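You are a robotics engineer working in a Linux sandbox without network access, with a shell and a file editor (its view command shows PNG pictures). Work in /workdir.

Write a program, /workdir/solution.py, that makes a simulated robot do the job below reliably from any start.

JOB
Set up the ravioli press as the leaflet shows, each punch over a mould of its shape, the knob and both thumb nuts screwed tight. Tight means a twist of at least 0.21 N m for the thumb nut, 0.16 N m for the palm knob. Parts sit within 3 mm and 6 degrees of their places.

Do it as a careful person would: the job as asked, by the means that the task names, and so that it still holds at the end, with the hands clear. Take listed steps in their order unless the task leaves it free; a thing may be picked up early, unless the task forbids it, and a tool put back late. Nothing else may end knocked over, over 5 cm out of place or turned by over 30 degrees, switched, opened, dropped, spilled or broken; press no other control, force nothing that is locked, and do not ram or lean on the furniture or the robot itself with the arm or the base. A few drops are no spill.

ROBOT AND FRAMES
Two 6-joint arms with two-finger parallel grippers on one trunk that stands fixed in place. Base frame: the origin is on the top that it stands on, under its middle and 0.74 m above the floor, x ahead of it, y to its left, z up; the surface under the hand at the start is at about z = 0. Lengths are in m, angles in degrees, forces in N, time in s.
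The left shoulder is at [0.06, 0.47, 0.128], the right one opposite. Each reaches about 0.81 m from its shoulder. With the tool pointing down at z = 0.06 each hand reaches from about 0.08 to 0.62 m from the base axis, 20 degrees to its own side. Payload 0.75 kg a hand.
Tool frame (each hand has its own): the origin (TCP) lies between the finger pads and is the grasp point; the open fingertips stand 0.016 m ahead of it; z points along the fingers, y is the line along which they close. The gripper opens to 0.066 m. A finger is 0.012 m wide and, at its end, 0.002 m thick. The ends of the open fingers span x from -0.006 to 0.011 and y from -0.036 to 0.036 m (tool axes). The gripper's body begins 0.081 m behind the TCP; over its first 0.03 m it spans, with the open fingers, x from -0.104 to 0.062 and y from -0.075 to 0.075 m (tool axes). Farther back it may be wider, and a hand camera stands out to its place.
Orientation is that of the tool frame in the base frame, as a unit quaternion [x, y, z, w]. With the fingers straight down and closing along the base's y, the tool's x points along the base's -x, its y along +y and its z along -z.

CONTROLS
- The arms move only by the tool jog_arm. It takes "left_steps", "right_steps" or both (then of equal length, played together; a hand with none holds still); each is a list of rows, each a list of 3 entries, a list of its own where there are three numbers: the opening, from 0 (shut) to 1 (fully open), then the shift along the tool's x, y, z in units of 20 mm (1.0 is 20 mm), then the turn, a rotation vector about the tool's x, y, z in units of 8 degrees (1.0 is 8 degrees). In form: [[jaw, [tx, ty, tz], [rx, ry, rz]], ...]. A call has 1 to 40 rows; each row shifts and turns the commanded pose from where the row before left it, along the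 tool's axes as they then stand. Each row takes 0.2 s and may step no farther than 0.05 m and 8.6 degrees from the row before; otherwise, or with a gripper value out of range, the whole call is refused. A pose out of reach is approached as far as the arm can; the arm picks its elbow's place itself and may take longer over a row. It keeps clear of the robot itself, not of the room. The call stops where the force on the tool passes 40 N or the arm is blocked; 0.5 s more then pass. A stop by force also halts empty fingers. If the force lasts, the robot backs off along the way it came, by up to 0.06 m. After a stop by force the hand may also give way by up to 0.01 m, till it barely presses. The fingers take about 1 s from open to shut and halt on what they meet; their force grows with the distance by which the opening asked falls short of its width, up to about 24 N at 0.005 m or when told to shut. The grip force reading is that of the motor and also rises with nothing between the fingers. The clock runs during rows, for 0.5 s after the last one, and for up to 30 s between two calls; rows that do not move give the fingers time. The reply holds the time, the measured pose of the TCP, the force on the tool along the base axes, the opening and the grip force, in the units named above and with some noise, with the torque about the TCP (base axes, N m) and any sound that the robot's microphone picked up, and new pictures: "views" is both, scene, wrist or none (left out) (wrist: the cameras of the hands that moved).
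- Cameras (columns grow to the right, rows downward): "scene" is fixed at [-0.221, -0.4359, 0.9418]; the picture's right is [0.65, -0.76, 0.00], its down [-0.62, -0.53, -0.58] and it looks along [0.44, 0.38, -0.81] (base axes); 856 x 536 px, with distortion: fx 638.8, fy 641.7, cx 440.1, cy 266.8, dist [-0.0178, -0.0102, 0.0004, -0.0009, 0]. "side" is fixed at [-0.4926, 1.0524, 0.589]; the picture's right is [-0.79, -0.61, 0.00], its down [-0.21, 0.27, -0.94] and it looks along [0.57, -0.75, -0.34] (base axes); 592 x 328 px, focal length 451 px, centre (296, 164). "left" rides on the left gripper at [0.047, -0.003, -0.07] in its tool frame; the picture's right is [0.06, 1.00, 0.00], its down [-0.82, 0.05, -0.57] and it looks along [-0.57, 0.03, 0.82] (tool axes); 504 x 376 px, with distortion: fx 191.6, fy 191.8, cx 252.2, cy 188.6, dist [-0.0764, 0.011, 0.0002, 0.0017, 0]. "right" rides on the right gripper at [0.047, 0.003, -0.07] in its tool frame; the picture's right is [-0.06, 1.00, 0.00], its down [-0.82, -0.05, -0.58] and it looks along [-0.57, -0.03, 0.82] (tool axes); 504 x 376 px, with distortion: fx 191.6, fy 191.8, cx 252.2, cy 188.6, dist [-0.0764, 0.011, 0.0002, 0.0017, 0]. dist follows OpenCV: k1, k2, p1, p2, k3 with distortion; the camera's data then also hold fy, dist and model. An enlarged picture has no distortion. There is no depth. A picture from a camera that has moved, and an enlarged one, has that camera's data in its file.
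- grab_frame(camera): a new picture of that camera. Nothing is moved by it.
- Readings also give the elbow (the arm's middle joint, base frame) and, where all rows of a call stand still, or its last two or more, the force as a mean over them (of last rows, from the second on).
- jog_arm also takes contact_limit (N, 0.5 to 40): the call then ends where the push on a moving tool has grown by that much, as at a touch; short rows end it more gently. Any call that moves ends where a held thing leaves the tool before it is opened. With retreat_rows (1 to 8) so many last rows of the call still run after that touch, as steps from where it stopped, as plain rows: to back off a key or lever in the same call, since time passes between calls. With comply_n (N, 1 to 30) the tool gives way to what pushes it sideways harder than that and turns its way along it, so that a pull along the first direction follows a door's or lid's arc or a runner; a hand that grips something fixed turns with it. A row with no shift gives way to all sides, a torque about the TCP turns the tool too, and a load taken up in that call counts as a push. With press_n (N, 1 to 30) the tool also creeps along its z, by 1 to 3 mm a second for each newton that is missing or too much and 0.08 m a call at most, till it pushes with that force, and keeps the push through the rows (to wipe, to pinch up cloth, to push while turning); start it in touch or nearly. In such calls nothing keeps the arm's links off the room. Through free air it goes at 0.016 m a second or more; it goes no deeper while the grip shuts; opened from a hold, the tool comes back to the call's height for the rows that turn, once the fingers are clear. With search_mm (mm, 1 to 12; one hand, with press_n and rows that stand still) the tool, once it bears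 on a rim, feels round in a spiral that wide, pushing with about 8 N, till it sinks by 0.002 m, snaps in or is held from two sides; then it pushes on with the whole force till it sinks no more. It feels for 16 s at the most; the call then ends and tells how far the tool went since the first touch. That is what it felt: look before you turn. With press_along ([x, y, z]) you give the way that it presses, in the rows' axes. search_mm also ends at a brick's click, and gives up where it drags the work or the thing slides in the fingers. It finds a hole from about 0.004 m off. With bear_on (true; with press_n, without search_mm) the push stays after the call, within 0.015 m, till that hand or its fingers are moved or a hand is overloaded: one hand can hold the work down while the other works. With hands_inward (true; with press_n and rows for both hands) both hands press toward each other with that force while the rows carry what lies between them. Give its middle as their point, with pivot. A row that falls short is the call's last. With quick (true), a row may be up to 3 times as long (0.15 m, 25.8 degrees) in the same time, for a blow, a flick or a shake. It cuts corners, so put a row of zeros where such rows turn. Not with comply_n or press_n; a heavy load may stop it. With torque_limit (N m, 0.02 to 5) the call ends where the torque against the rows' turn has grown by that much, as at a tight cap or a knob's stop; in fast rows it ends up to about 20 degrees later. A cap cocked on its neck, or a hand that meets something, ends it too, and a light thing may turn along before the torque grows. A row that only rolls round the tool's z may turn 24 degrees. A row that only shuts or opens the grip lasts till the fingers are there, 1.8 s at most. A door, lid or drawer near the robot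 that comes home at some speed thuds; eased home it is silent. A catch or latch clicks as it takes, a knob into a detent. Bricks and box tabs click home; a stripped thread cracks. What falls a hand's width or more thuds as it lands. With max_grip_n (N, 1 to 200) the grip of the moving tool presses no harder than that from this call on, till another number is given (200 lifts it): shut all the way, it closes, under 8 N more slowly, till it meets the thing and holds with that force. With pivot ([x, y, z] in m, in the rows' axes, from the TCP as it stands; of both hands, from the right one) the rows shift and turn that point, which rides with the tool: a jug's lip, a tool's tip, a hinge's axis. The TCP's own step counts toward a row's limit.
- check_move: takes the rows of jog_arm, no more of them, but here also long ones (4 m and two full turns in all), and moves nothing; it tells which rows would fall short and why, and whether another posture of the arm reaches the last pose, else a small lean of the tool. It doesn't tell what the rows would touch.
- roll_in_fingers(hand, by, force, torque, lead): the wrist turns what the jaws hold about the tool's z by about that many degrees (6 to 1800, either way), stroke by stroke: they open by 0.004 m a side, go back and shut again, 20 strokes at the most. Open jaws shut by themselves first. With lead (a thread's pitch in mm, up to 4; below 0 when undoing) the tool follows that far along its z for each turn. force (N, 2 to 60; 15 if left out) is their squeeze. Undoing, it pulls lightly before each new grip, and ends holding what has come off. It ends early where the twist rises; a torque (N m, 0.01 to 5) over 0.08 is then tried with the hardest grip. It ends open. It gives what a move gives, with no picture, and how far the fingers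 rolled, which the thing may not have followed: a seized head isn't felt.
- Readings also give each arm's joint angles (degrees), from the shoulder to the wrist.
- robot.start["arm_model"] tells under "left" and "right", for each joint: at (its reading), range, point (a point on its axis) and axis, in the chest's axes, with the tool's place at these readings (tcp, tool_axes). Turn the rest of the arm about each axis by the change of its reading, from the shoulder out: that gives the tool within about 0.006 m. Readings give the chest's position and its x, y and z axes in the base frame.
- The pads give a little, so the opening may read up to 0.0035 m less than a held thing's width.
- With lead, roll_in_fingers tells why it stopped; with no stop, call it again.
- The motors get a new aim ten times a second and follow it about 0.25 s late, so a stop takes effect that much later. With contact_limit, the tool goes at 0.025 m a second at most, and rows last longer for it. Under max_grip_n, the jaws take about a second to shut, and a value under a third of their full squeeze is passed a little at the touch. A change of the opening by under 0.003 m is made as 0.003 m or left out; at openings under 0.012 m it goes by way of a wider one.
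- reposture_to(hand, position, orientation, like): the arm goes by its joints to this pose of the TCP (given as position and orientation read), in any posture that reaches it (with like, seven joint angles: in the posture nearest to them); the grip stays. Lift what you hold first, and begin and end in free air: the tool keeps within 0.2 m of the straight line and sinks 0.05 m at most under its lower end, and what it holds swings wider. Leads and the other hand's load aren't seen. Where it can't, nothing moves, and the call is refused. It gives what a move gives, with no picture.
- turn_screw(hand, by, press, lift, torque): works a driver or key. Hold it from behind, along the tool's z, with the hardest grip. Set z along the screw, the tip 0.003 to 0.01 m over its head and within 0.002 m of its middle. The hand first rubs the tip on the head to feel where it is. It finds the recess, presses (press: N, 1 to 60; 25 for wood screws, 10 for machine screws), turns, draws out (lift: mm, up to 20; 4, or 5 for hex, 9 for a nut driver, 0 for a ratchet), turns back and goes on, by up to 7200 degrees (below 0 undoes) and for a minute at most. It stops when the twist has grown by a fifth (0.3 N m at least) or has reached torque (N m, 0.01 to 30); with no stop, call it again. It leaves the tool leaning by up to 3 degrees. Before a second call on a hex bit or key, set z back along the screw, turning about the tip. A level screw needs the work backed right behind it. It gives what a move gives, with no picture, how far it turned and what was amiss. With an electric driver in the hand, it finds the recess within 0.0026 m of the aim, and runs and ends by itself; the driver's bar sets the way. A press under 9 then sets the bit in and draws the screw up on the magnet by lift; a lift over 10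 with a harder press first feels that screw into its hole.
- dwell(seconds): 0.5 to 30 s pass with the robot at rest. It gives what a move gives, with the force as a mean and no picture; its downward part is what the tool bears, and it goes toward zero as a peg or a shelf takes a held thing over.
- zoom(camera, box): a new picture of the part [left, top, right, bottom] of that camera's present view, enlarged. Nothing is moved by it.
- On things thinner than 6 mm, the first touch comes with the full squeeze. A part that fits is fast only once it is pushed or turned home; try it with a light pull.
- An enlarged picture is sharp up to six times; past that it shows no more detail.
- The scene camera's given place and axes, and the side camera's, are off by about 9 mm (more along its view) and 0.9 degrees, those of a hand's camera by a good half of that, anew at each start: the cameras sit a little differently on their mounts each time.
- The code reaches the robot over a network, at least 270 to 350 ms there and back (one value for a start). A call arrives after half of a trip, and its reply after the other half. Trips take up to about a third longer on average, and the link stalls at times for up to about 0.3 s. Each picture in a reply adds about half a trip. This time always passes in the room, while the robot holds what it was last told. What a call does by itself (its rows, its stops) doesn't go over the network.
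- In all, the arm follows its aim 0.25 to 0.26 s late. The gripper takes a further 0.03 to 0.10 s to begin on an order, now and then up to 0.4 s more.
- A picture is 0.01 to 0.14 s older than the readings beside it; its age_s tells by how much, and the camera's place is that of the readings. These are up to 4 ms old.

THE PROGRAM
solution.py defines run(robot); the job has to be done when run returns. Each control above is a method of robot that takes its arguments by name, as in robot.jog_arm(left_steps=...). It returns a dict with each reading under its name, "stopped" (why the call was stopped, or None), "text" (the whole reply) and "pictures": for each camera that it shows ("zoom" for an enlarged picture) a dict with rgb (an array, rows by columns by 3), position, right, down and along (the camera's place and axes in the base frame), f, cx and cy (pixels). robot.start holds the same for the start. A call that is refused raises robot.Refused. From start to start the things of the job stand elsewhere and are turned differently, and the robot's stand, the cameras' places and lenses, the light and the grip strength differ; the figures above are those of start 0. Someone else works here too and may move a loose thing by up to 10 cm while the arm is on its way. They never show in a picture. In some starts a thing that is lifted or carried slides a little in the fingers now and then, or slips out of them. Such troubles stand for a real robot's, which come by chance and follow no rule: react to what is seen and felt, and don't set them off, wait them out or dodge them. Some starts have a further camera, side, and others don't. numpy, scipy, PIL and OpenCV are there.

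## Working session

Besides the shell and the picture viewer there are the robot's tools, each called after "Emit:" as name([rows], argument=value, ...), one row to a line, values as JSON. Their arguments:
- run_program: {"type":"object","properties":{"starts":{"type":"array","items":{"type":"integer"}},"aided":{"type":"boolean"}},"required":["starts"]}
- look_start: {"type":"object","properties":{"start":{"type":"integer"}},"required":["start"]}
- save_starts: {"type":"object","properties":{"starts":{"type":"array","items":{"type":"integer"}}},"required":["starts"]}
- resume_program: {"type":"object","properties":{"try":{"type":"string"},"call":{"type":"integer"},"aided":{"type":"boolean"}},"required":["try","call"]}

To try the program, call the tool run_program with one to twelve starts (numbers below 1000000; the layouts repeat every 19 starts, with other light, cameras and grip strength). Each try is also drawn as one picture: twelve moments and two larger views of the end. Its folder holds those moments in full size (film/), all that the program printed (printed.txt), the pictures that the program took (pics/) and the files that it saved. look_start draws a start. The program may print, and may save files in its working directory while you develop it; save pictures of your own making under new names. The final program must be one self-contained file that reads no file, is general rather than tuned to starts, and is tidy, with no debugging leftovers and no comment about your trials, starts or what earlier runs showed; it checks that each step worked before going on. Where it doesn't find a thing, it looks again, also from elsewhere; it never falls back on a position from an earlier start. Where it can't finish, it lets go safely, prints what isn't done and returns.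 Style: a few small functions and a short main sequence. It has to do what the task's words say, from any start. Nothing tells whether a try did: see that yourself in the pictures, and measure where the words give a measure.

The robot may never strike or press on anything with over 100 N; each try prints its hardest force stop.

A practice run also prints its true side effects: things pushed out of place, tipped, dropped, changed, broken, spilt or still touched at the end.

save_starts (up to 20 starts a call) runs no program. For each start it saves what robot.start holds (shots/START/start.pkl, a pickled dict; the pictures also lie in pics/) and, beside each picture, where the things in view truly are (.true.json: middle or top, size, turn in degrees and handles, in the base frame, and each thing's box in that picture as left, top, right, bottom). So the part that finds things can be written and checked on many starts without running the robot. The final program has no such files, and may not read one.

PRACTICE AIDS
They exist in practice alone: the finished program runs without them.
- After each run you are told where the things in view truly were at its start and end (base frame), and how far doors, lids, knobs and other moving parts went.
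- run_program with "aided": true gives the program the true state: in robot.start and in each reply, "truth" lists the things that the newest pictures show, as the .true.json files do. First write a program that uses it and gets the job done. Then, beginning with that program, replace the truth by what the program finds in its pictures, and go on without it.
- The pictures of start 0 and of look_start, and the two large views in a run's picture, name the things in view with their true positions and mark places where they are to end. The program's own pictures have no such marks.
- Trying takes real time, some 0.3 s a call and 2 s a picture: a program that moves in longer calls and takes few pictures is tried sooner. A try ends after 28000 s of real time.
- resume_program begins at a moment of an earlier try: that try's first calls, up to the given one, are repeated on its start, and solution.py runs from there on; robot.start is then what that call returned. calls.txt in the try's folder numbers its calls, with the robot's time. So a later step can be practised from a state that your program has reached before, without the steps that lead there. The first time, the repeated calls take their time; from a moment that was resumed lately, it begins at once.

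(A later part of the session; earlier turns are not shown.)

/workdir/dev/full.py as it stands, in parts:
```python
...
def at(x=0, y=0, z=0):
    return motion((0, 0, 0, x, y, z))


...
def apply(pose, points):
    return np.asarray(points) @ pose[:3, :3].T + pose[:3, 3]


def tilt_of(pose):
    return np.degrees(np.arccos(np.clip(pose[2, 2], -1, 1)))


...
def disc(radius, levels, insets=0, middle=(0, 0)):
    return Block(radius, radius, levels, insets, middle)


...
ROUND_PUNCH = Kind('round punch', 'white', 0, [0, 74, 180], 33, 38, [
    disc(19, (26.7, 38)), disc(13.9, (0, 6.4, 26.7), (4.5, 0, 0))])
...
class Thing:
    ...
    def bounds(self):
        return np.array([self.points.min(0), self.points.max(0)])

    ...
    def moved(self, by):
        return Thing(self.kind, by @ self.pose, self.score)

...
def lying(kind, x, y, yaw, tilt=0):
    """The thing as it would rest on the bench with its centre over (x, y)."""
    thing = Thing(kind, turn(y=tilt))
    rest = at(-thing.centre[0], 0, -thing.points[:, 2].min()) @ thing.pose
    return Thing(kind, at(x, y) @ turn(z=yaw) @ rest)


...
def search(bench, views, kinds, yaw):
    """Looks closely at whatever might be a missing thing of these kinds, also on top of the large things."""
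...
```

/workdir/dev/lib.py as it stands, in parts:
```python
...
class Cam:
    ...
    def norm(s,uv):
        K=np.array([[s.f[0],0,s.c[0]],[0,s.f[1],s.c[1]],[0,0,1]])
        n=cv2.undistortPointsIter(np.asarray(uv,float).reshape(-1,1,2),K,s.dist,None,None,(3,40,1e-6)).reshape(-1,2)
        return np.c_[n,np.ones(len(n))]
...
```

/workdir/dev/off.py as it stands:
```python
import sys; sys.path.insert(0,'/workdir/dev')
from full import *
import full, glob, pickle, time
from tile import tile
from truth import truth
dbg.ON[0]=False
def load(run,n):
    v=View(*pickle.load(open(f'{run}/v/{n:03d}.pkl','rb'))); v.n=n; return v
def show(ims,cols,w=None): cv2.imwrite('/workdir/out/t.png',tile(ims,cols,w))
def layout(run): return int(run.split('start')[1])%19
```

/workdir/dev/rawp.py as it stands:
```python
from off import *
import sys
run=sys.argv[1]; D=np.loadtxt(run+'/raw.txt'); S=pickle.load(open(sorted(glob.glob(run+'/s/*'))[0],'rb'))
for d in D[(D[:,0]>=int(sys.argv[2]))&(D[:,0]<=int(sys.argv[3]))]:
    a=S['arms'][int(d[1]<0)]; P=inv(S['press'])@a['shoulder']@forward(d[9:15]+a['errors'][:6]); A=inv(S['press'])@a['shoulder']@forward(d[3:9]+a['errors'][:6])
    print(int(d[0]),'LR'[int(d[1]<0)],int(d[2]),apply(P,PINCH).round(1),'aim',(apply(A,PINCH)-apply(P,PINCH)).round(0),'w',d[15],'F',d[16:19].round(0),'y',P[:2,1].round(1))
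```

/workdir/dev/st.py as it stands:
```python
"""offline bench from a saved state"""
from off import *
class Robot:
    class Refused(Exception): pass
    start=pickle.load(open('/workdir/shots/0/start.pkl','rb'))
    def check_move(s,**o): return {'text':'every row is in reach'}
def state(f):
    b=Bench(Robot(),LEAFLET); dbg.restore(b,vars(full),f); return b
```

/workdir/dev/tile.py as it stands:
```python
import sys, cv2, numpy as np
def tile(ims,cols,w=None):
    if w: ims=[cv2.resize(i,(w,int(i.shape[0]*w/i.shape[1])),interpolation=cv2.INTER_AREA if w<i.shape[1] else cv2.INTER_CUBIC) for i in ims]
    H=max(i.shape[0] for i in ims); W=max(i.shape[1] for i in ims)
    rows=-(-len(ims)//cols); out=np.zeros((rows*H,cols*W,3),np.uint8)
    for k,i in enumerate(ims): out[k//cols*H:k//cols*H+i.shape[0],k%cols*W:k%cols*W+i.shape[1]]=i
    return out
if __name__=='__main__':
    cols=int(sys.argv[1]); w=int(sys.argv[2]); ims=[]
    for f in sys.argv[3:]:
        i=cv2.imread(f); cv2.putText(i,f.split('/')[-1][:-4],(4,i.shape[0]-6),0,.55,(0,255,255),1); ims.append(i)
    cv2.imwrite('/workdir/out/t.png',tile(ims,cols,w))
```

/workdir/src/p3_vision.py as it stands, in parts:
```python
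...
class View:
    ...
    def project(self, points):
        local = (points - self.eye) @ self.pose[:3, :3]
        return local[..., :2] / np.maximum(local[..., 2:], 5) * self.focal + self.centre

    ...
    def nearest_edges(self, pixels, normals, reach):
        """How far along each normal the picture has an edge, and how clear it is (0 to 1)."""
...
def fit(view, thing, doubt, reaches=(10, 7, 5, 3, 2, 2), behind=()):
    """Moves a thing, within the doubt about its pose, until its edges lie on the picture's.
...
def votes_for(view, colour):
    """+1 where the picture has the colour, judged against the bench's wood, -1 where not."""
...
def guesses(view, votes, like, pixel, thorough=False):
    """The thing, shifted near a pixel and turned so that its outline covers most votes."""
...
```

```bash
cd /workdir && python dev/sm.py runs/027_start154 590 625 'found|SEAT'; (cd dev; python rawp.py ../runs/027_start154 600 620); grep -h "swung too far" runs/*/log.txt | cut -c1-80;  grep -l "swung too far" runs/*/log.txt
```

```text
593 travel left 900 150.00 0.43 [192.8 270.3 65.6] [-49.3 -6.4 131.3 -9.0 49.9 62.4]
595 measure 0.92 95 [1.1 0.1 -0.1] 0.32
595 settle 0 [-1.0 -0.9 16.6] [-0.5 -0.5 0.2 ] [-0.0 -0.0 -0.0 0.0 0.0 -0.0] [1.0 1.0]
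596 settle 1 [0.0 -0.8 -0.2] [-0.1 -0.1 0.2] [-0.0 0.2 -0.1 0.1 0.2 0.0] [1.0 1.0]
597 sink 3.46 0 [0.8 -1.0 3.1] [0.0 -0.1 -0.1] 3.00
598 sink -1 0 [-0.8 1.8 -2.9] [-0.2 -0.3 0.1] 2.30
599 settle 0 [-0.4 1.3 2.3] [-0.4 -0.4 0.1] [-0.0 0.2 -0.1 0.1 0.2 0.0] [0.0 0.0]
600 settle 1 [-1.5 0.2 -1.1] [0.2 0.2 -0.1] [-0.0 0.2 -0.1 0.2 0.3 -0.0] [1.0 -1.0]
601 settle 2 [0.2 -0.2 -1.0] [0.2 0.2 0.2] [0.2 0.0 -0.2 0.2 0.3 0.1] [1.0 -1.0]
602 grip 7.70 [0.1 0.3 -0.4 0.0 0.3 1.1]
604 travel left 900 170.33 0.00 [379.5 -5.6 170.3] [-54.0 53.5 26.1 -4.1 92.8 39.0]
606 load 96 0.72 [-12.4 -0.1 0.1 0.1 -3.8 -0.2] 7.70
607 drift 97 0.00 [0.0 0.0 0.0 -0.0 0.0 0.0]
607 SETBACK carrier it has swung too far in the fingers
611 travel left 900 210.00 0.00 [148.3 -72.6 57.6] [-81.2 56.4 41.6 3.1 84.3 42.0]
613 sink 17.06 5.13 [2.2 -2.6 22.7] [-0.5 -0.4 0.3] 3.70
614 sink 12.69 14.50 [1.9 -3.4 22.6] [-1.3 -0.5 -0.1 ] 12.70
615 sink 12.55 23.88 [2.0 -3.1 22.4] [-2.2 -0.5 0.1] 17.10
620 travel left 900 220.00 0.00 [300.0 500.0 280.0] [6.7 -10.0 90.5 3.0 101.2 10.3 ]
622 travel right 900 220.00 0.00 [360.0 -39.9 271.4] [55.6 40.6 28.9 0.5 95.5 -92.2]
625 travel right 900 220.00 0.00 [355.2 -39.1 271.0] [56.1 42.6 25.3 0.4 99.1 48.3]
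600 L 5 [-189.7  274.1   16.9] aim [ 1. -0. -2.] w 23.8 F [-6.  6. -0.] y [ 1.  -0.2]
601 L 5 [-187.9  273.7   17. ] aim [ 1.  1. -1.] w 23.8 F [-4.  4.  1.] y [ 1.  -0.2]
602 L 2 [-187.8  273.7   17. ] aim [ 1.  1. -1.] w 7.7 F [-5.  4.  0.] y [ 1.  -0.2]
603 L 8 [-188.4  276.6   47.3] aim [ 3. -3.  7.] w 7.7 F [  0.   1. -13.] y [ 1.  -0.2]
605 L 24 [  3.2   3.7 154.4] aim [-2. -4.  4.] w 7.7 F [-14.  21. -11.] y [1. 0.]
612 L 27 [-225.6  -66.6   42.7] aim [-4.  1. -1.] w 7.7 F [-0. -1.  1.] y [ 0.9 -0.5]
613 L 5 [-226.8  -69.7   38.3] aim [-5.  3. -5.] w 7.7 F [-2.  5.  4.] y [ 0.9 -0.5]
614 L 5 [-227.1  -70.3   38.2] aim [ -6.   6. -13.] w 7.7 F [ 0. -4. 13.] y [ 0.9 -0.5]
615 L 5 [-227.1  -69.7   38.1] aim [ -7.   8. -22.] w 7.7 F [ 1. -7. 17.] y [ 0.9 -0.5]
616 L 1 [-226.9  -69.9   38. ] aim [ 0. -1.  7.] w 7.7 F [-1. -5.  5.] y [ 0.9 -0.5]
617 L 2 [-223.6  -69.3   38. ] aim [-3. -2.  7.] w 16.7 F [ 0. -6.  0.] y [ 0.9 -0.5]
618 L 7 [-220.5  -68.8   54. ] aim [-3. -3. 21.] w 16.7 F [ 1. -8. -3.] y [ 0.9 -0.5]
619 L 7 [-217.8  -69.3   71.3] aim [-2. -2. 20.] w 65.5 F [  1. -14.  -1.] y [ 0.9 -0.5]
[567 963s] SETBACK top plate it has swung too far in the fingers
[679 1203s] SETBACK top plate it has swung too far in the fingers
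[758 1385s] SETBACK top plate it has swung too far in the fingers
[871 1643s] SETBACK top plate it has swung too far in the fingers
[406 542s] SETBACK round punch it has swung too far in the fingers
[345 446s] SETBACK round mould it has swung too far in the fingers
[1208 1604s] SETBACK round punch it has swung too far in the fingers
[607 621s] SETBACK carrier it has swung too far in the fingers
[883 945s] SETBACK round punch it has swung too far in the fingers
runs/021_start102/log.txt
runs/021_start95/log.txt
runs/024_start149/log.txt
runs/027_start154/log.txt
runs/027_start155/log.txt
```

```bash
cd /workdir && python dev/tile.py 3 500 runs/027_start154/d/{095,096,097}_*.jpg; cp out/t.png out/t1.png; cd dev; cat > t1.py <<'EOF'
import glob,re,numpy as np,collections
np.set_printoptions(suppress=True,precision=1,linewidth=200)
D=collections.defaultdict(list)
for f in sorted(glob.glob('/workdir/runs/02[1-7]*/log.txt')):
    step=None; first=False
    for l in open(f):
        w=l.split()
        if len(w)<3: continue
        if w[2]=='SAVED': step=int(w[5])
        if w[2]=='grip': first=True
        if w[2]=='load' and first and step in (8,15):
            first=False; v=np.array(re.search(r'\[([^\]]*)\] *([\d.]+)$',l.strip())[1].split(),float); D[step].append((f.split('/')[3],v,w[-1]))
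for s in D:
    print(s)
    for r,v,w in D[s]:
        if float(w)<30: print('  ',r[-7:],v,w)
EOF
python t1.py | awk '{printf "%s%s",$0,(NR%2?" |":"\n")}' | tr -s ' '
```

```text
8 | tart102 [-0.5 -0.6 0.2 0.5 -0.3 -0.1] 7.70
 tart104 [ 0.2 -0.4 -0.3 -0.2 -0. -0.3] 7.60 | start95 [-0.3 0.5 -0. 1.1 0.4 -0.2] 7.60
 tart114 [-0.2 0.3 -0.4 1. 0.5 -0.7] 7.50 | tart115 [-0.1 0.5 0.6 0.4 -0.4 -3.1] 7.60
 tart117 [-0.2 0.8 0.3 -0.3 -0.1 -0.2] 7.60 | tart118 [ 0.2 -0.4 -0.2 0.2 -0.1 -0.3] 7.60
 tart122 [ 0.2 -1. -0.1 -0.4 -0.2 -0.1] 7.50 | tart125 [-0.1 -0.4 0.2 -0.2 -0.1 -0.2] 7.70
 tart130 [-0.1 -0. 0. -0. -0.1 -0.5] 7.80 | tart131 [ 0.4 -1.6 0.7 -0.1 0.3 0. ] 7.70
 tart143 [ 0. -0.3 -0.1 0.2 0.6 -0.5] 7.60 | tart144 [-0. -0.8 0.3 -0.7 0.1 0.2] 7.70
 tart145 [-0.5 0.5 0.1 0.5 -0.4 0.3] 7.60 | tart146 [-0. 0.1 0.6 0.2 0.1 -0.6] 7.70
 tart147 [-0.4 0.1 -0. -0.6 -0.2 -0.3] 7.70 | tart148 [-0.3 -0.3 -0.1 0.4 -0.2 -0.5] 7.70
 tart149 [ 0.2 -0. -0.2 -0. -0.1 0.2] 7.50 | tart151 [-0.1 -0.3 -0.1 0.3 -0.6 -2.6] 7.60
 tart152 [ 0.1 -0.1 -0. -0.2 0.6 -0.2] 28.70 | tart152 [-0.1 -0.7 0.1 0.7 -0.3 -0.2] 7.70
 tart154 [-12.4 -0.1 0.1 0.1 -3.8 -0.2] 7.70 | tart155 [-0.3 0.6 -0.2 0.6 -0.3 -0.5] 7.60
 tart169 [-0.1 -0.1 0.1 -0.3 0.5 0. ] 7.70 |15
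 tart102 [ 0.2 -0. -0.1 -0.2 0.1 0. ] 27.40 | tart102 [-3.2 -3.8 -0.5 -0.3 -1. -1.7] 27.40
 tart102 [ 0.1 -0.3 0. -0.8 0.5 -0.1] 27.40 | tart102 [-0. -0.2 0. -0.4 0.3 -0.6] 27.40
 tart104 [-3.1 -3. -0.1 0.1 -0.1 -1.6] 27.40 | tart114 [ 3.4 2.9 0.5 -1.1 -0.7 2.1] 27.30
 tart117 [-0.2 -0.2 -0.1 -0. 0.5 -0.3] 27.40 | tart131 [ 0.5 0.3 -0.1 -0.3 0.7 -0.5] 27.40
 tart143 [-0. 0.6 -0.1 -0.1 0.1 -0.7] 27.20 | tart145 [ 0.5 0.3 0. -0. 0.2 -0.4] 27.30
 tart146 [ 0.9 0.5 -0.3 0.2 -0.5 -0.3] 27.40 | tart147 [ 0.2 0.1 0. 0.4 0.6 -0.1] 27.50
 tart151 [ 0.4 -0.3 0.3 -0.8 0.6 0.4] 27.40 |
```

View /workdir/out/t1.png

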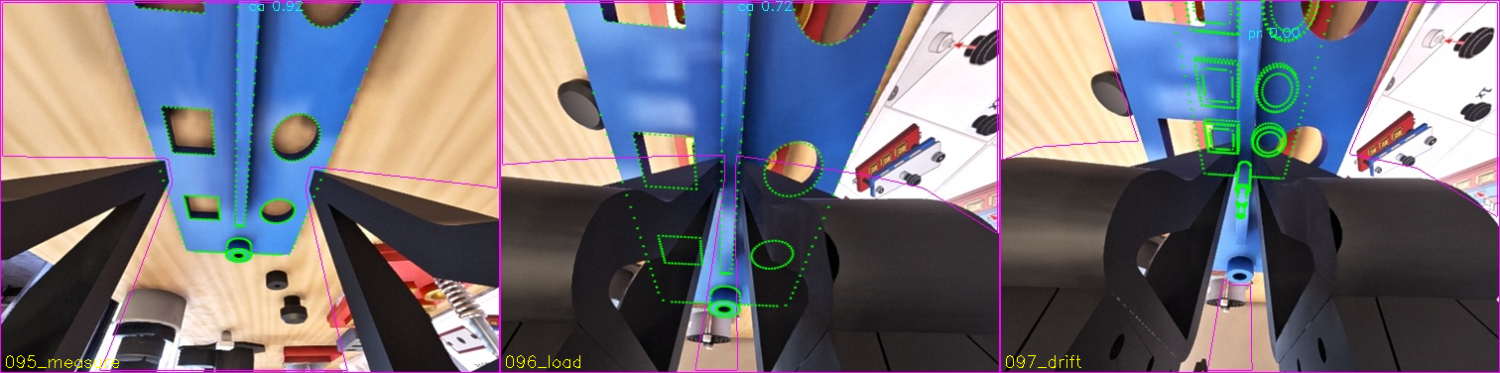

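```bash
cd /workdir && ls -d runs/02[1-7]* runs/01[0-9]* | wc -l; for f in runs/01*/log.txt runs/02[0-7]*/log.txt; do n=$(grep -c " grip " $f); s=$(grep "SETBACK.*left the tool" $f | sed 's/.*SETBACK //; s/ stopped.*//; s/round /r/; s/square /s/' | tr '\n' ','); [ -n "$s" ] && echo "$f $n $s"; done; cat runs/02[1-7]*/log.txt | grep SETBACK | sed 's/.*SETBACK //; s/in row [0-9]* ([a-z ]*)//; s/^\(round\|square\|top\|thumb\) //; s/^[a-z]* //' | cut -c1-50 | sort | uniq -c | sort -rn
```

```text
57
runs/021_start104/log.txt 22 spunch,
runs/021_start95/log.txt 13 smould,
runs/023_start118/log.txt 21 spunch,rpunch,
runs/023_start130/log.txt 17 carrier,
runs/024_start144/log.txt 18 smould,spunch,
runs/024_start146/log.txt 22 rmould,
runs/024_start148/log.txt 15 spunch,
runs/024_start149/log.txt 20 rmould,spunch,
runs/027_start155/log.txt 29 rmould,rmould,
runs/027_start169/log.txt 13 smould,
     57 no hand can get at it
     50 it was not found
     36 it was not where it had been
     20 stopped : the force on the tool passed its limit a
     14 stopped : the held thing left the tool; the comman
      9 it has swung too far in the fingers
      6 stopped : the arm was blocked (forearm on the robo
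      4 a part under it is out of its seat
      2 it does not sit in its place
      1 the hand did not get to its place
      1 the fingers did not close on it squarely
      1 it no longer sits in the fingers as it did
      1 it did not lie as it had seemed to
      1 it did not come tight
```

```bash
cd /workdir/dev && cat rawp.py | head -20; for f in ../runs/02[0-7]*/log.txt; do grep "SETBACK.*left the tool" $f | while read l; do c=$(echo $l | sed 's/^\[\([0-9]*\).*/\1/'); g=$(awk -v c=$c '/ grip /{n=substr($1,2)+0; if(n<=c) g=n} END{print g}' $f); echo "$(basename $(dirname $f)) +$((c-g)) $(echo $l | cut -d' ' -f4-9) $(python rawp.py $(dirname $f) $c $c | cut -c1-34)"; done; done
```

```text
from off import *
import sys
run=sys.argv[1]; D=np.loadtxt(run+'/raw.txt'); S=pickle.load(open(sorted(glob.glob(run+'/s/*'))[0],'rb'))
for d in D[(D[:,0]>=int(sys.argv[2]))&(D[:,0]<=int(sys.argv[3]))]:
    a=S['arms'][int(d[1]<0)]; P=inv(S['press'])@a['shoulder']@forward(d[9:15]+a['errors'][:6]); A=inv(S['press'])@a['shoulder']@forward(d[3:9]+a['errors'][:6])
    print(int(d[0]),'LR'[int(d[1]<0)],int(d[2]),apply(P,PINCH).round(1),'aim',(apply(A,PINCH)-apply(P,PINCH)).round(0),'w',d[15],'F',d[16:19].round(0),'y',P[:2,1].round(1))
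021_start104 +1 square punch stopped in row 7 465 L 8 [-129.9  -24.5   64. ] aim
021_start95 +2 square mould stopped in row 6 175 R 34 [ 199.9 -318.1   78.9] ai
023_start118 +1 square punch stopped in row 6 634 R 8 [ 218.3 -398.7   62. ] aim
023_start118 +2 round punch stopped in row 17 870 L 39 [ 58.5  76.4 159.2] aim [
023_start130 +2 carrier stopped in row 6 (left 340 L 25 [-235.   295.6   99.9] ai
024_start144 +1 square mould stopped in row 6 283 R 8 [-228.8 -393.    46.1] aim
024_start144 +9 square punch stopped in row 6 905 R 29 [  39.  -181.5  119.8] ai
024_start146 +1 round mould stopped in row 7 226 R 8 [ 181.9 -453.8   41.9] aim
024_start148 +1 square punch stopped in row 8 665 R 8 [  18.5 -183.8   65.8] aim
024_start149 +1 round mould stopped in row 7 186 R 8 [ 159.1 -405.2   42.1] aim
024_start149 +5 square punch stopped in row 9 1375 R 34 [  58.6 -172.7  162.9] a
027_start155 +1 round mould stopped in row 8 176 R 8 [ -50.2 -174.4   42.1] aim
027_start155 +1 round mould stopped in row 8 272 R 8 [ -47.5 -177.6   43.6] aim
027_start169 +8 square mould stopped in row 5 301 R 5 [-147.6   -0.9   17.8] aim
```

```bash
cd /workdir && python dev/sm.py runs/027_start155 1656 3060 'found|settle|travel|SEAT|sink' | grep -E "measure|relay|plan|SEARCH.*\[(3[6-9]|4[0-2]).\.0 -?[0-4]?[0-9]\.0 " | sed 's/round punch//g; s/\.0 / /g' | head -40
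```

```text
1737 SEARCH 293  [381 0 102.0] t72 0.58;  [381 -14 102.0] t71 0.33;
1839 SEARCH 321  [380 -1 102.0] t73 0.54;  [380 -1 102.0] t75 0.29;
1936 SEARCH 348  [380 -4 102.0] t74 0.57;  [380 -1 102.0] t74 0.39;
2025 SEARCH 373  [380 1 102.0] t73 0.61;  [379 1 102.0] t76 0.33;
2073 plan  [499.7 197.6 20.2] 76.33 False
2073 relay [190 0 19.0] 0.00 16.08 left 40.00
2078 measure 0.24 388 [-0.6 -2.5 0.3] 76.46
2165 SEARCH 410  [380 -2 102.0] t74 0.51;  [380 1 102.0] t73 0.42;
2196 relay [190 0 19.0] 0.00 14.49 right 30.00  [379.8 0.6 102.0] 72.87
2200 measure 0.33 418 [0.7 -12.4 -0.3] 72.39
2280 SEARCH 440  [380 0 102.0] t72 0.57;  [380 0 102.0] t70 0.31;
2377 SEARCH 467  [381 0 102.0] t72 0.56;  [381 0 101.0] t69 0.37;
2461 SEARCH 491  [380 1 102.0] t73 0.60;  [379 1 102.0] t75 0.39;
2577 SEARCH 525  [381 0 102.0] t72 0.58;  [380 0 102.0] t69 0.31;
2672 SEARCH 552  [380 1 102.0] t74 0.51;  [379 -0 102.0] t73 0.33;
2764 SEARCH 578  [380 -4 102.0] t74 0.53;  [380 -1 102.0] t74 0.43;
2769 relay [190 0 19.0] 0.00 15.19 left 40.00  [380.3 -1 101.8] 74.15
2773 measure 0.39 580 [0.6 1.8 0.5] 75.06
2801 plan  [189.3 -1.7 18.4] 0.53 ((0.84), 'right', 8)
2807 measure 0.07 582 [23.8 -17.7 0.1] 0.65
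2941 plan  [215.9 -14.9 19.1] 73.98 False
2941 relay [193.1 -1.5 20.2] 74.00 28.44 left 70.00
2948 measure 0.52 619 [1 -1.8 -0.8] 71.07
2968 plan  [192.9 -0.4 18.9] 73.95 False
2968 relay [190 0 19.0] 0.00 16.31 right 40.00
2975 measure 0.79 620 [-2.5 7.7 0.3] 73.21
2996 plan  [190.7 -0.3 19.6] 0.41 ((0.85), 'left', 8)
3002 measure 0.74 622 [0.7 -3.8 -0.9] 0.26
```

```bash
cd /workdir && python dev/tile.py 4 380 runs/027_start155/d/{293,348,410,418,580,581,582,620}_*.jpg;  python dev/sm.py runs/027_start155 2773 2802 'found|travel|SEAT'
```

```text
2773 measure 0.39 580 [0.6 1.8 0.5] 75.06
2773 settle 0 [-5.2 0.9 1.8] [2.2 0.7 6.1] [0.0 0.0 0.0 0.0 0.0 0.0] [1.0 1.0]
2774 settle 1 [-2.3 0.2 -5.3] [0.5 0.1 -0.2] [0.2 0.7 -0.8 0.0 0.1 0.1] [-1.0 1.0]
2775 settle 2 [-1.0 1.3 -1.7] [0.5 -0.0 -0.2] [0.4 0.5 -1.2 -0.1 0.2 0.2 ] [-1.0 -1.0]
2776 sink 14.97 2.52 [0.5 -0.8 18.0] [-0.4 -0.1 -0.1] 4.10
2777 sink 7.99 2.15 [0.5 -0.4 8.1] [-0.3 0.0 0.3] 2.90
2778 sink -1 2.21 [1.4 0.5 -0.4] [-1.1 -0.4 0.6 ] 3.50
2779 settle 0 [1.4 -0.0 4.6] [-1.2 -0.4 0.5] [0.4 0.5 -1.2 -0.1 0.2 0.2 ] [0.0 0.0]
2780 settle 1 [1.2 1.2 2.5] [-0.2 -0.3 -0.2 ] [0.3 0.5 -1.1 -0.0 0.3 0.1] [1.0 -1.0]
2781 settle 2 [0.7 1.5 -2.5] [-0.8 -0.4 0.3] [0.2 0.9 -1.4 -0.1 0.5 0.1] [1.0 1.0]
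2782 settle 3 [0.6 0.7 0.2] [-0.6 -0.4 0.2] [0.2 0.9 -1.6 -0.3 0.6 0.3 ] [1.0 -1.0]
2783 settle 4 [0.5 -1.7 0.8] [-0.8 -0.5 0.1] [0.1 0.9 -1.6 -0.4 0.5 0.4] [1.0 -1.0]
2784 settle 5 [-1.0 -1.7 -0.0] [-0.4 -0.1 -0.4 ] [0.2 0.6 -1.3 -0.5 0.4 0.5] [1.0 -1.0]
2785 settle 6 [-0.7 -0.8 0.2 ] [-0.5 -0.1 0.2] [0.3 0.6 -1.3 -0.4 0.5 0.3] [1.0 -1.0]
2786 grip 36.40 [0.2 0.0 -0.5 0.5 -0.9 -0.2]
2794 load 581 0.65 [0.7 2.2 0.0 3.3 0.3 -4.1] 36.40
2794 settle 0 [3.8 -1.9 14.4] [1.5 1.3 0.0 ] [0.1 0.3 -0.7 -0.2 0.2 0.2] [1.0 1.0]
2795 settle 1 [1.5 -0.5 1.1] [-0.2 -0.3 0.2] [0.2 0.1 -0.5 -0.4 0.0 0.5] [1.0 1.0]
2795 settle 0 [1.5 -0.5 7.1] [-0.2 -0.3 0.2] [0.2 0.1 -0.5 -0.4 0.0 0.5] [1.0 1.0]
2796 settle 1 [0.5 -0.3 0.5] [0.1 -0.2 0.1 ] [0.2 0.1 -0.5 -0.6 -0.1 0.6] [1.0 1.0]
2797 sink -1 0 [-0.8 -1.7 -0.8] [-0.2 0.2 -0.0] 3.30
2801 plan round punch [189.3 -1.7 18.4] 0.53 ((0.84), 'right', 8)
```

View /workdir/out/t.png

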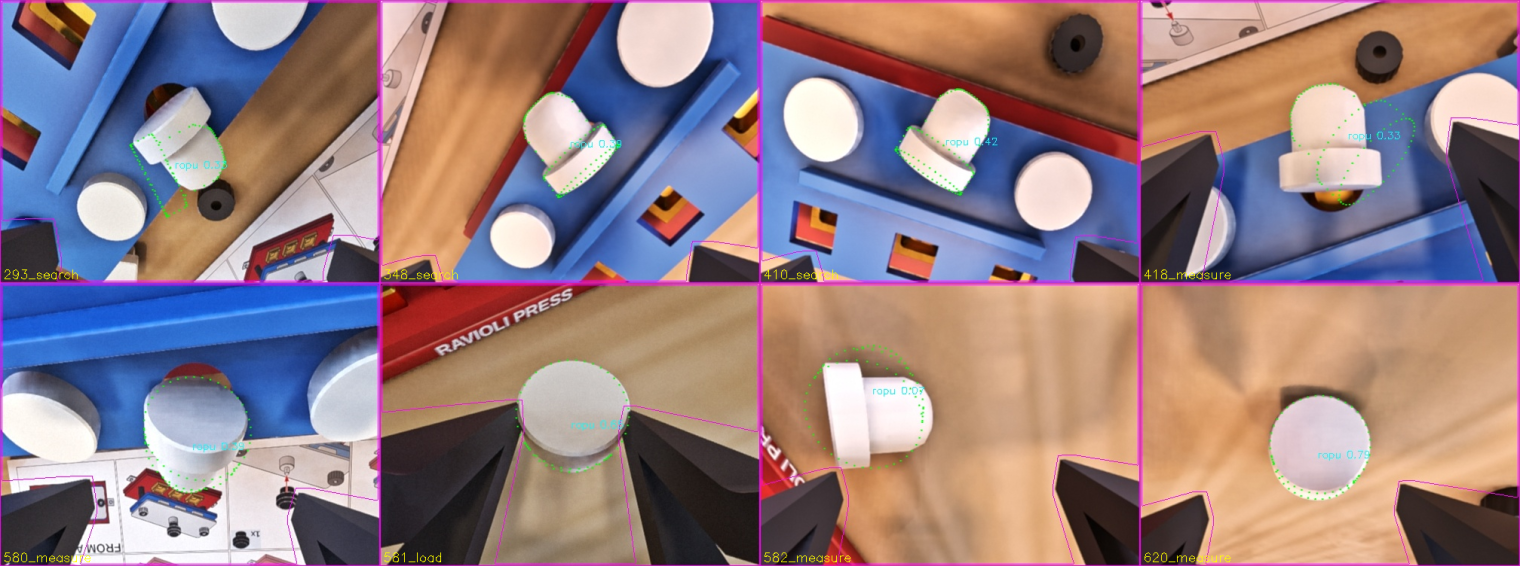

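```bash
cd /workdir && grep -h -H -E "SEARCH.*; square punch.*t(6|7|8)[0-9] 0.[5-9]|measure 0.[5-9].* (7[0-9])\.[0-9]*$" runs/02[1-4]*/log.txt | sed 's/runs.//; s/.log.txt//' | tr -s ' ' | cut -c1-150 | head -20
```

```text
021_start104:[575 809s] measure 0.74 [ 0.98 0.24 -0.37] 73.57
023_start118:[504 822s] measure 0.64 131 [-0.01 -0.46 0.22] 72.37
023_start118:[857 1350s] measure 0.59 253 [ 1.04 0.45 -0.4 ] 72.68
023_start118:[1046 1701s] SEARCH 332 round punch [460. 414. 20.] t74 0.42; square punch [470. 420. 25.] t78 0.50;
023_start118:[1143 1895s] measure 0.51 371 [-0.63 -0.6 -1.24] 75.73
023_start118:[1231 2021s] SEARCH 398 round punch [530. 148. 20.] t74 0.53; square punch [530. 148. 19.] t74 0.64;
024_start144:[766 911s] measure 0.64 128 [ 1.09 -1.79 -0.05] 71.49
024_start145:[1072 1283s] measure 0.76 210 [ 1.36 0.37 -0.72] 73.70
024_start148:[901 1138s] measure 0.59 164 [-0.9 1.15 -0.88] 76.05
```

```bash
cd /workdir && python dev/tile.py 3 500 runs/023_start118/d/{398,253,371}_*.jpg runs/024_start148/d/164_* runs/027_start152/d/157_* runs/027_start155/d/582_*
```

```text
(no output)
```

View /workdir/out/t.png

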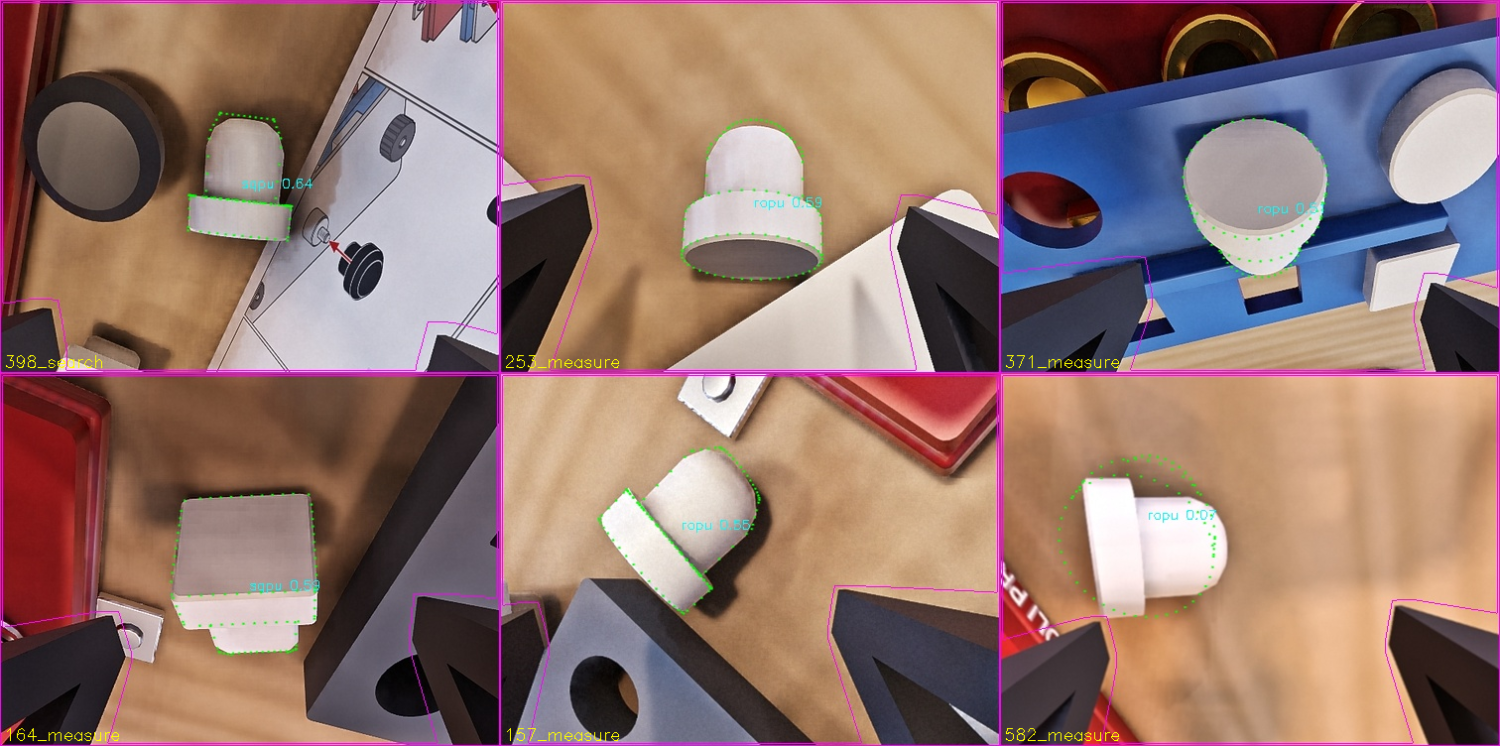

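```bash
cd /workdir/dev && cat > t1.py <<'EOF'
from st import *
V=[('023_start118',398,(240,185),0),('023_start118',253,(255,200),0),('027_start152',157,(190,160),0),('027_start155',582,(150,170),0),('027_start155',418,(255,190),78),('027_start155',348,(250,190),78)]
data=[]
for r,n,px,z in V:
    v=load('/workdir/runs/'+r,n); vo=votes_for(v,'white')
    like=lying(ROUND_PUNCH,0,0,0,90 if z else 74).moved(at(z=z))
    f=max((fit(v,g,(3,3,6,8,8,2),(12,8,5,3,2,2)) for g in guesses(v,vo,like,np.array(px),True)),key=lambda t:t.score); data.append((v,f)); print(n,f.score,tilt_of(f.pose),f.centre)
# silhouette profile: edge points -> (z, r) in the part's frame
for it in range(1):
  for v,f in data:
    e=apply(inv(f.pose),v.eye); a=np.arctan2(e[1],e[0]); out=[]
    for z,r0 in [(1,8.5),(2,10),(4,11.8),(6,12.8),(8,13.3),(10,13.5),(14,13.5),(20,13.5),(29,19),(35,19)]:
        rs=[]
        for s in (1,-1):
            d=np.array([np.cos(a+s*(np.pi/2-r0/norm(e[:2]))),np.sin(a+s*(np.pi/2-r0/norm(e[:2]))),0]); P=apply(f.pose,[d*r0+(0,0,z),d*(r0+1)+(0,0,z)]); U=v.project(P); nn=U[1]-U[0]
            o,w=v.nearest_edges(U[:1],(nn/norm(nn))[None],8); rs.append(r0+o[0]/norm(nn))
        out.append(np.mean(rs))
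    print(v.n,'eye z %.0f'%e[2],np.round(out,1))
pickle.dump([(r,n,f.pose) for (r,n,_,_),(v,f) in zip(V,data)],open('/workdir/out/lp.pkl','wb'))
def K(r,lv,ins,h0,ch): return ROUND_PUNCH._replace(blocks=[disc(19,(h0,38-ch,38),(0,0,ch)) if ch else disc(19,(h0,38)),disc(r,(*lv,h0),(*ins,0))])
for name,k in [('old',ROUND_PUNCH)]+[(a,K(*a)) for a in product((13.5,13.8),[(0,2,5,9)],[(7,3.3,1.1,0),(6,3,1,0),(8,4,1.4,0)],(26.7,27.3,28),(0,1))]:
    fs=[fit(v,Thing(k,f.pose),(4,4,6,8,8,3),(5,3,2,2)) for v,f in data]
    print(name,np.round([f.score for f in fs],2),'%.3f'%np.mean([f.score for f in fs]),np.round([tilt_of(f.pose) for f in fs]),np.round([f.bounds[0,2] for f in fs[:4]],1))
EOF
python t1.py
```

```text
398 0.6528925619834711 73.75370205655028 [529.69 149.16  20.44]
253 0.2 72.75786295750659 [495.48 355.87  19.71]
157 0.6833333333333333 70.96509722076645 [ 397.66 -177.99   18.24]
582 0.4588235294117647 74.01636150381728 [217.05 -14.36  19.04]
418 0.5294117647058824 91.05347698352146 [382.19  -0.12  94.91]
348 0.47107438016528924 88.09392154447457 [380.5    0.2   97.86]
398 eye z 26 [ 7.8  8.8 11.6 12.4 13.3 13.9 14.  14.  19.  19. ]
253 eye z 45 [10.2 10.6 12.1 13.8 13.7 13.3 12.7 14.  18.8 19.5]
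157 eye z 27 [ 9.6 11.2 12.6 13.3 14.1 14.4 14.4 14.3 19.3 19.3]
582 eye z 36 [10.3 10.9 12.4 13.2 14.1 14.3 14.3 14.3 19.3 19.3]
418 eye z 52 [ 9.3 11.6 12.4 13.2 14.1 14.3 14.3 14.3 19.3 19.3]
348 eye z 4 [10.1 11.8 12.7 13.4 14.2 14.2 14.2 14.1 19.  18.9]
old [0.64 0.18 0.72 0.44 0.54 0.5 ] 0.505 [74. 71. 71. 74. 91. 88.] [ 0.3 -1.5 -2.8 -1.5]
(13.5, (0, 2, 5, 9), (7, 3.3, 1.1, 0), 26.7, 0) [0.7  0.21 0.67 0.59 0.66 0.52] 0.557 [74. 72. 71. 75. 91. 89.] [0.7 0.8 0.5 1.5]
(13.5, (0, 2, 5, 9), (7, 3.3, 1.1, 0), 26.7, 1) [0.63 0.17 0.6  0.67 0.6  0.42] 0.516 [74. 73. 71. 74. 91. 89.] [0.6 1.4 0.6 1.8]
(13.5, (0, 2, 5, 9), (7, 3.3, 1.1, 0), 27.3, 0) [0.62 0.21 0.65 0.59 0.63 0.63] 0.554 [74. 72. 71. 74. 90. 89.] [ 1.1  1.  -0.6  1.8]
(13.5, (0, 2, 5, 9), (7, 3.3, 1.1, 0), 27.3, 1) [0.53 0.2  0.54 0.66 0.53 0.58] 0.506 [74. 72. 71. 74. 90. 88.] [ 1.2  1.1 -0.8  2. ]
(13.5, (0, 2, 5, 9), (7, 3.3, 1.1, 0), 28, 0) [0.47 0.19 0.49 0.58 0.57 0.56] 0.475 [74. 72. 74. 74. 91. 86.] [1.  0.9 0.6 2. ]
(13.5, (0, 2, 5, 9), (7, 3.3, 1.1, 0), 28, 1) [0.53 0.18 0.53 0.65 0.66 0.56] 0.518 [79. 73. 74. 74. 93. 87.] [-0.2  0.7  1.1  2.2]
(13.5, (0, 2, 5, 9), (6, 3, 1, 0), 26.7, 0) [0.69 0.22 0.7  0.6  0.62 0.46] 0.549 [74. 72. 71. 74. 91. 88.] [ 0.4  0.8 -0.5  1.7]
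(13.5, (0, 2, 5, 9), (6, 3, 1, 0), 26.7, 1) [0.65 0.2  0.71 0.65 0.52 0.4 ] 0.523 [74. 72. 71. 74. 91. 88.] [ 0.1  0.7 -0.1  1.5]
(13.5, (0, 2, 5, 9), (6, 3, 1, 0), 27.3, 0) [0.62 0.2  0.62 0.58 0.55 0.54] 0.518 [74. 72. 71. 74. 90. 88.] [ 1.2 -0.5 -1.9  1.7]
(13.5, (0, 2, 5, 9), (6, 3, 1, 0), 27.3, 1) [0.53 0.2  0.54 0.65 0.5  0.48] 0.484 [74. 73. 71. 74. 90. 89.] [ 1.3  1.  -2.   1.7]
(13.5, (0, 2, 5, 9), (6, 3, 1, 0), 28, 0) [0.4  0.22 0.48 0.57 0.5  0.6 ] 0.462 [78. 72. 74. 74. 91. 86.] [-2.2  1.   0.1  1.7]
(13.5, (0, 2, 5, 9), (6, 3, 1, 0), 28, 1) [0.44 0.18 0.51 0.64 0.63 0.55] 0.493 [79. 73. 74. 74. 93. 86.] [-0.6  0.9  0.7  1.7]
(13.5, (0, 2, 5, 9), (8, 4, 1.4, 0), 26.7, 0) [0.68 0.22 0.66 0.56 0.66 0.48] 0.541 [74. 72. 71. 75. 92. 88.] [1.2 0.9 1.8 1.8]
(13.5, (0, 2, 5, 9), (8, 4, 1.4, 0), 26.7, 1) [0.63 0.19 0.63 0.64 0.6  0.35] 0.506 [74. 73. 71. 75. 92. 88.] [1.2 2.3 1.8 1.9]
(13.5, (0, 2, 5, 9), (8, 4, 1.4, 0), 27.3, 0) [0.71 0.19 0.69 0.56 0.69 0.6 ] 0.576 [74. 73. 71. 75. 91. 89.] [ 0.1  2.2 -0.3  1.8]
(13.5, (0, 2, 5, 9), (8, 4, 1.4, 0), 27.3, 1) [0.62 0.2  0.58 0.64 0.63 0.58] 0.541 [74. 73. 71. 75. 91. 89.] [-0.3  2.5 -0.4  2.1]
(13.5, (0, 2, 5, 9), (8, 4, 1.4, 0), 28, 0) [0.39 0.19 0.5  0.56 0.58 0.53] 0.458 [76. 74. 74. 75. 91. 87.] [1.6 1.7 1.2 2. ]
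(13.5, (0, 2, 5, 9), (8, 4, 1.4, 0), 28, 1) [0.52 0.2  0.55 0.63 0.65 0.49] 0.508 [79. 73. 74. 75. 93. 87.] [0.5 2.2 1.6 2.3]
(13.8, (0, 2, 5, 9), (7, 3.3, 1.1, 0), 26.7, 0) [0.81 0.22 0.73 0.59 0.74 0.57] 0.610 [74. 72. 71. 74. 91. 89.] [-4.5 -0.3  0.1  1.5]
(13.8, (0, 2, 5, 9), (7, 3.3, 1.1, 0), 26.7, 1) [0.75 0.19 0.69 0.68 0.61 0.49] 0.567 [74. 72. 71. 74. 91. 88.] [-3.1 -0.1  0.3  1.7]
(13.8, (0, 2, 5, 9), (7, 3.3, 1.1, 0), 27.3, 0) [0.66 0.22 0.68 0.59 0.65 0.58] 0.563 [74. 72. 71. 74. 90. 89.] [ 1.3  0.  -2.1  1.8]
(13.8, (0, 2, 5, 9), (7, 3.3, 1.1, 0), 27.3, 1) [0.56 0.18 0.56 0.67 0.53 0.55] 0.508 [74. 73. 71. 74. 90. 89.] [ 1.4  0.5 -2.   1.9]
(13.8, (0, 2, 5, 9), (7, 3.3, 1.1, 0), 28, 0) [0.52 0.24 0.47 0.59 0.61 0.66] 0.515 [74. 72. 74. 74. 91. 86.] [ 0.5 -0.   0.1  1.8]
(13.8, (0, 2, 5, 9), (7, 3.3, 1.1, 0), 28, 1) [0.52 0.17 0.57 0.67 0.71 0.61] 0.541 [78. 73. 74. 74. 93. 86.] [-0.5 -0.7  0.7  1.9]
(13.8, (0, 2, 5, 9), (6, 3, 1, 0), 26.7, 0) [0.67 0.19 0.72 0.67 0.67 0.5 ] 0.572 [74. 72. 71. 73. 91. 87.] [ 0.7  0.3 -1.1  1.4]
(13.8, (0, 2, 5, 9), (6, 3, 1, 0), 26.7, 1) [0.61 0.16 0.73 0.72 0.55 0.5 ] 0.546 [74. 73. 71. 74. 91. 88.] [ 0.1 -0.  -0.7  1.2]
(13.8, (0, 2, 5, 9), (6, 3, 1, 0), 27.3, 0) [0.66 0.21 0.62 0.66 0.58 0.53] 0.545 [74. 73. 71. 74. 90. 88.] [ 1.3  0.5 -3.4  1.3]
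(13.8, (0, 2, 5, 9), (6, 3, 1, 0), 27.3, 1) [0.56 0.19 0.5  0.71 0.45 0.51] 0.485 [74. 72. 71. 74. 91. 88.] [ 1.3  0.4 -3.4  1.3]
(13.8, (0, 2, 5, 9), (6, 3, 1, 0), 28, 0) [0.52 0.21 0.49 0.66 0.55 0.67] 0.516 [73. 72. 74. 73. 91. 86.] [ 0.1  0.4 -0.4  1.4]
(13.8, (0, 2, 5, 9), (6, 3, 1, 0), 28, 1) [0.49 0.17 0.57 0.71 0.69 0.55] 0.529 [79. 73. 73. 74. 93. 92.] [-0.4  0.   0.2  1.2]
(13.8, (0, 2, 5, 9), (8, 4, 1.4, 0), 26.7, 0) [0.74 0.21 0.7  0.64 0.79 0.66] 0.624 [74. 74. 71. 75. 91. 91.] [-0.1  0.4  1.4  1.7]
(13.8, (0, 2, 5, 9), (8, 4, 1.4, 0), 26.7, 1) [0.71 0.17 0.68 0.72 0.72 0.45] 0.576 [74. 73. 71. 75. 92. 88.] [-0.9  1.5  1.4  1.9]
(13.8, (0, 2, 5, 9), (8, 4, 1.4, 0), 27.3, 0) [0.66 0.2  0.7  0.63 0.7  0.67] 0.593 [74. 72. 71. 75. 91. 89.] [-1.2 -0.3 -0.4  1.8]
(13.8, (0, 2, 5, 9), (8, 4, 1.4, 0), 27.3, 1) [0.58 0.2  0.61 0.72 0.64 0.6 ] 0.559 [74. 73. 71. 75. 90. 89.] [-1.3  1.2 -0.3  2.1]
(13.8, (0, 2, 5, 9), (8, 4, 1.4, 0), 28, 0) [0.52 0.21 0.55 0.61 0.67 0.62] 0.533 [74. 73. 74. 75. 91. 88.] [1.1 1.4 0.7 2.1]
(13.8, (0, 2, 5, 9), (8, 4, 1.4, 0), 28, 1) [0.59 0.2  0.6  0.69 0.67 0.57] 0.554 [78. 73. 74. 75. 93. 87.] [0.1 1.1 1.2 2.3]
```

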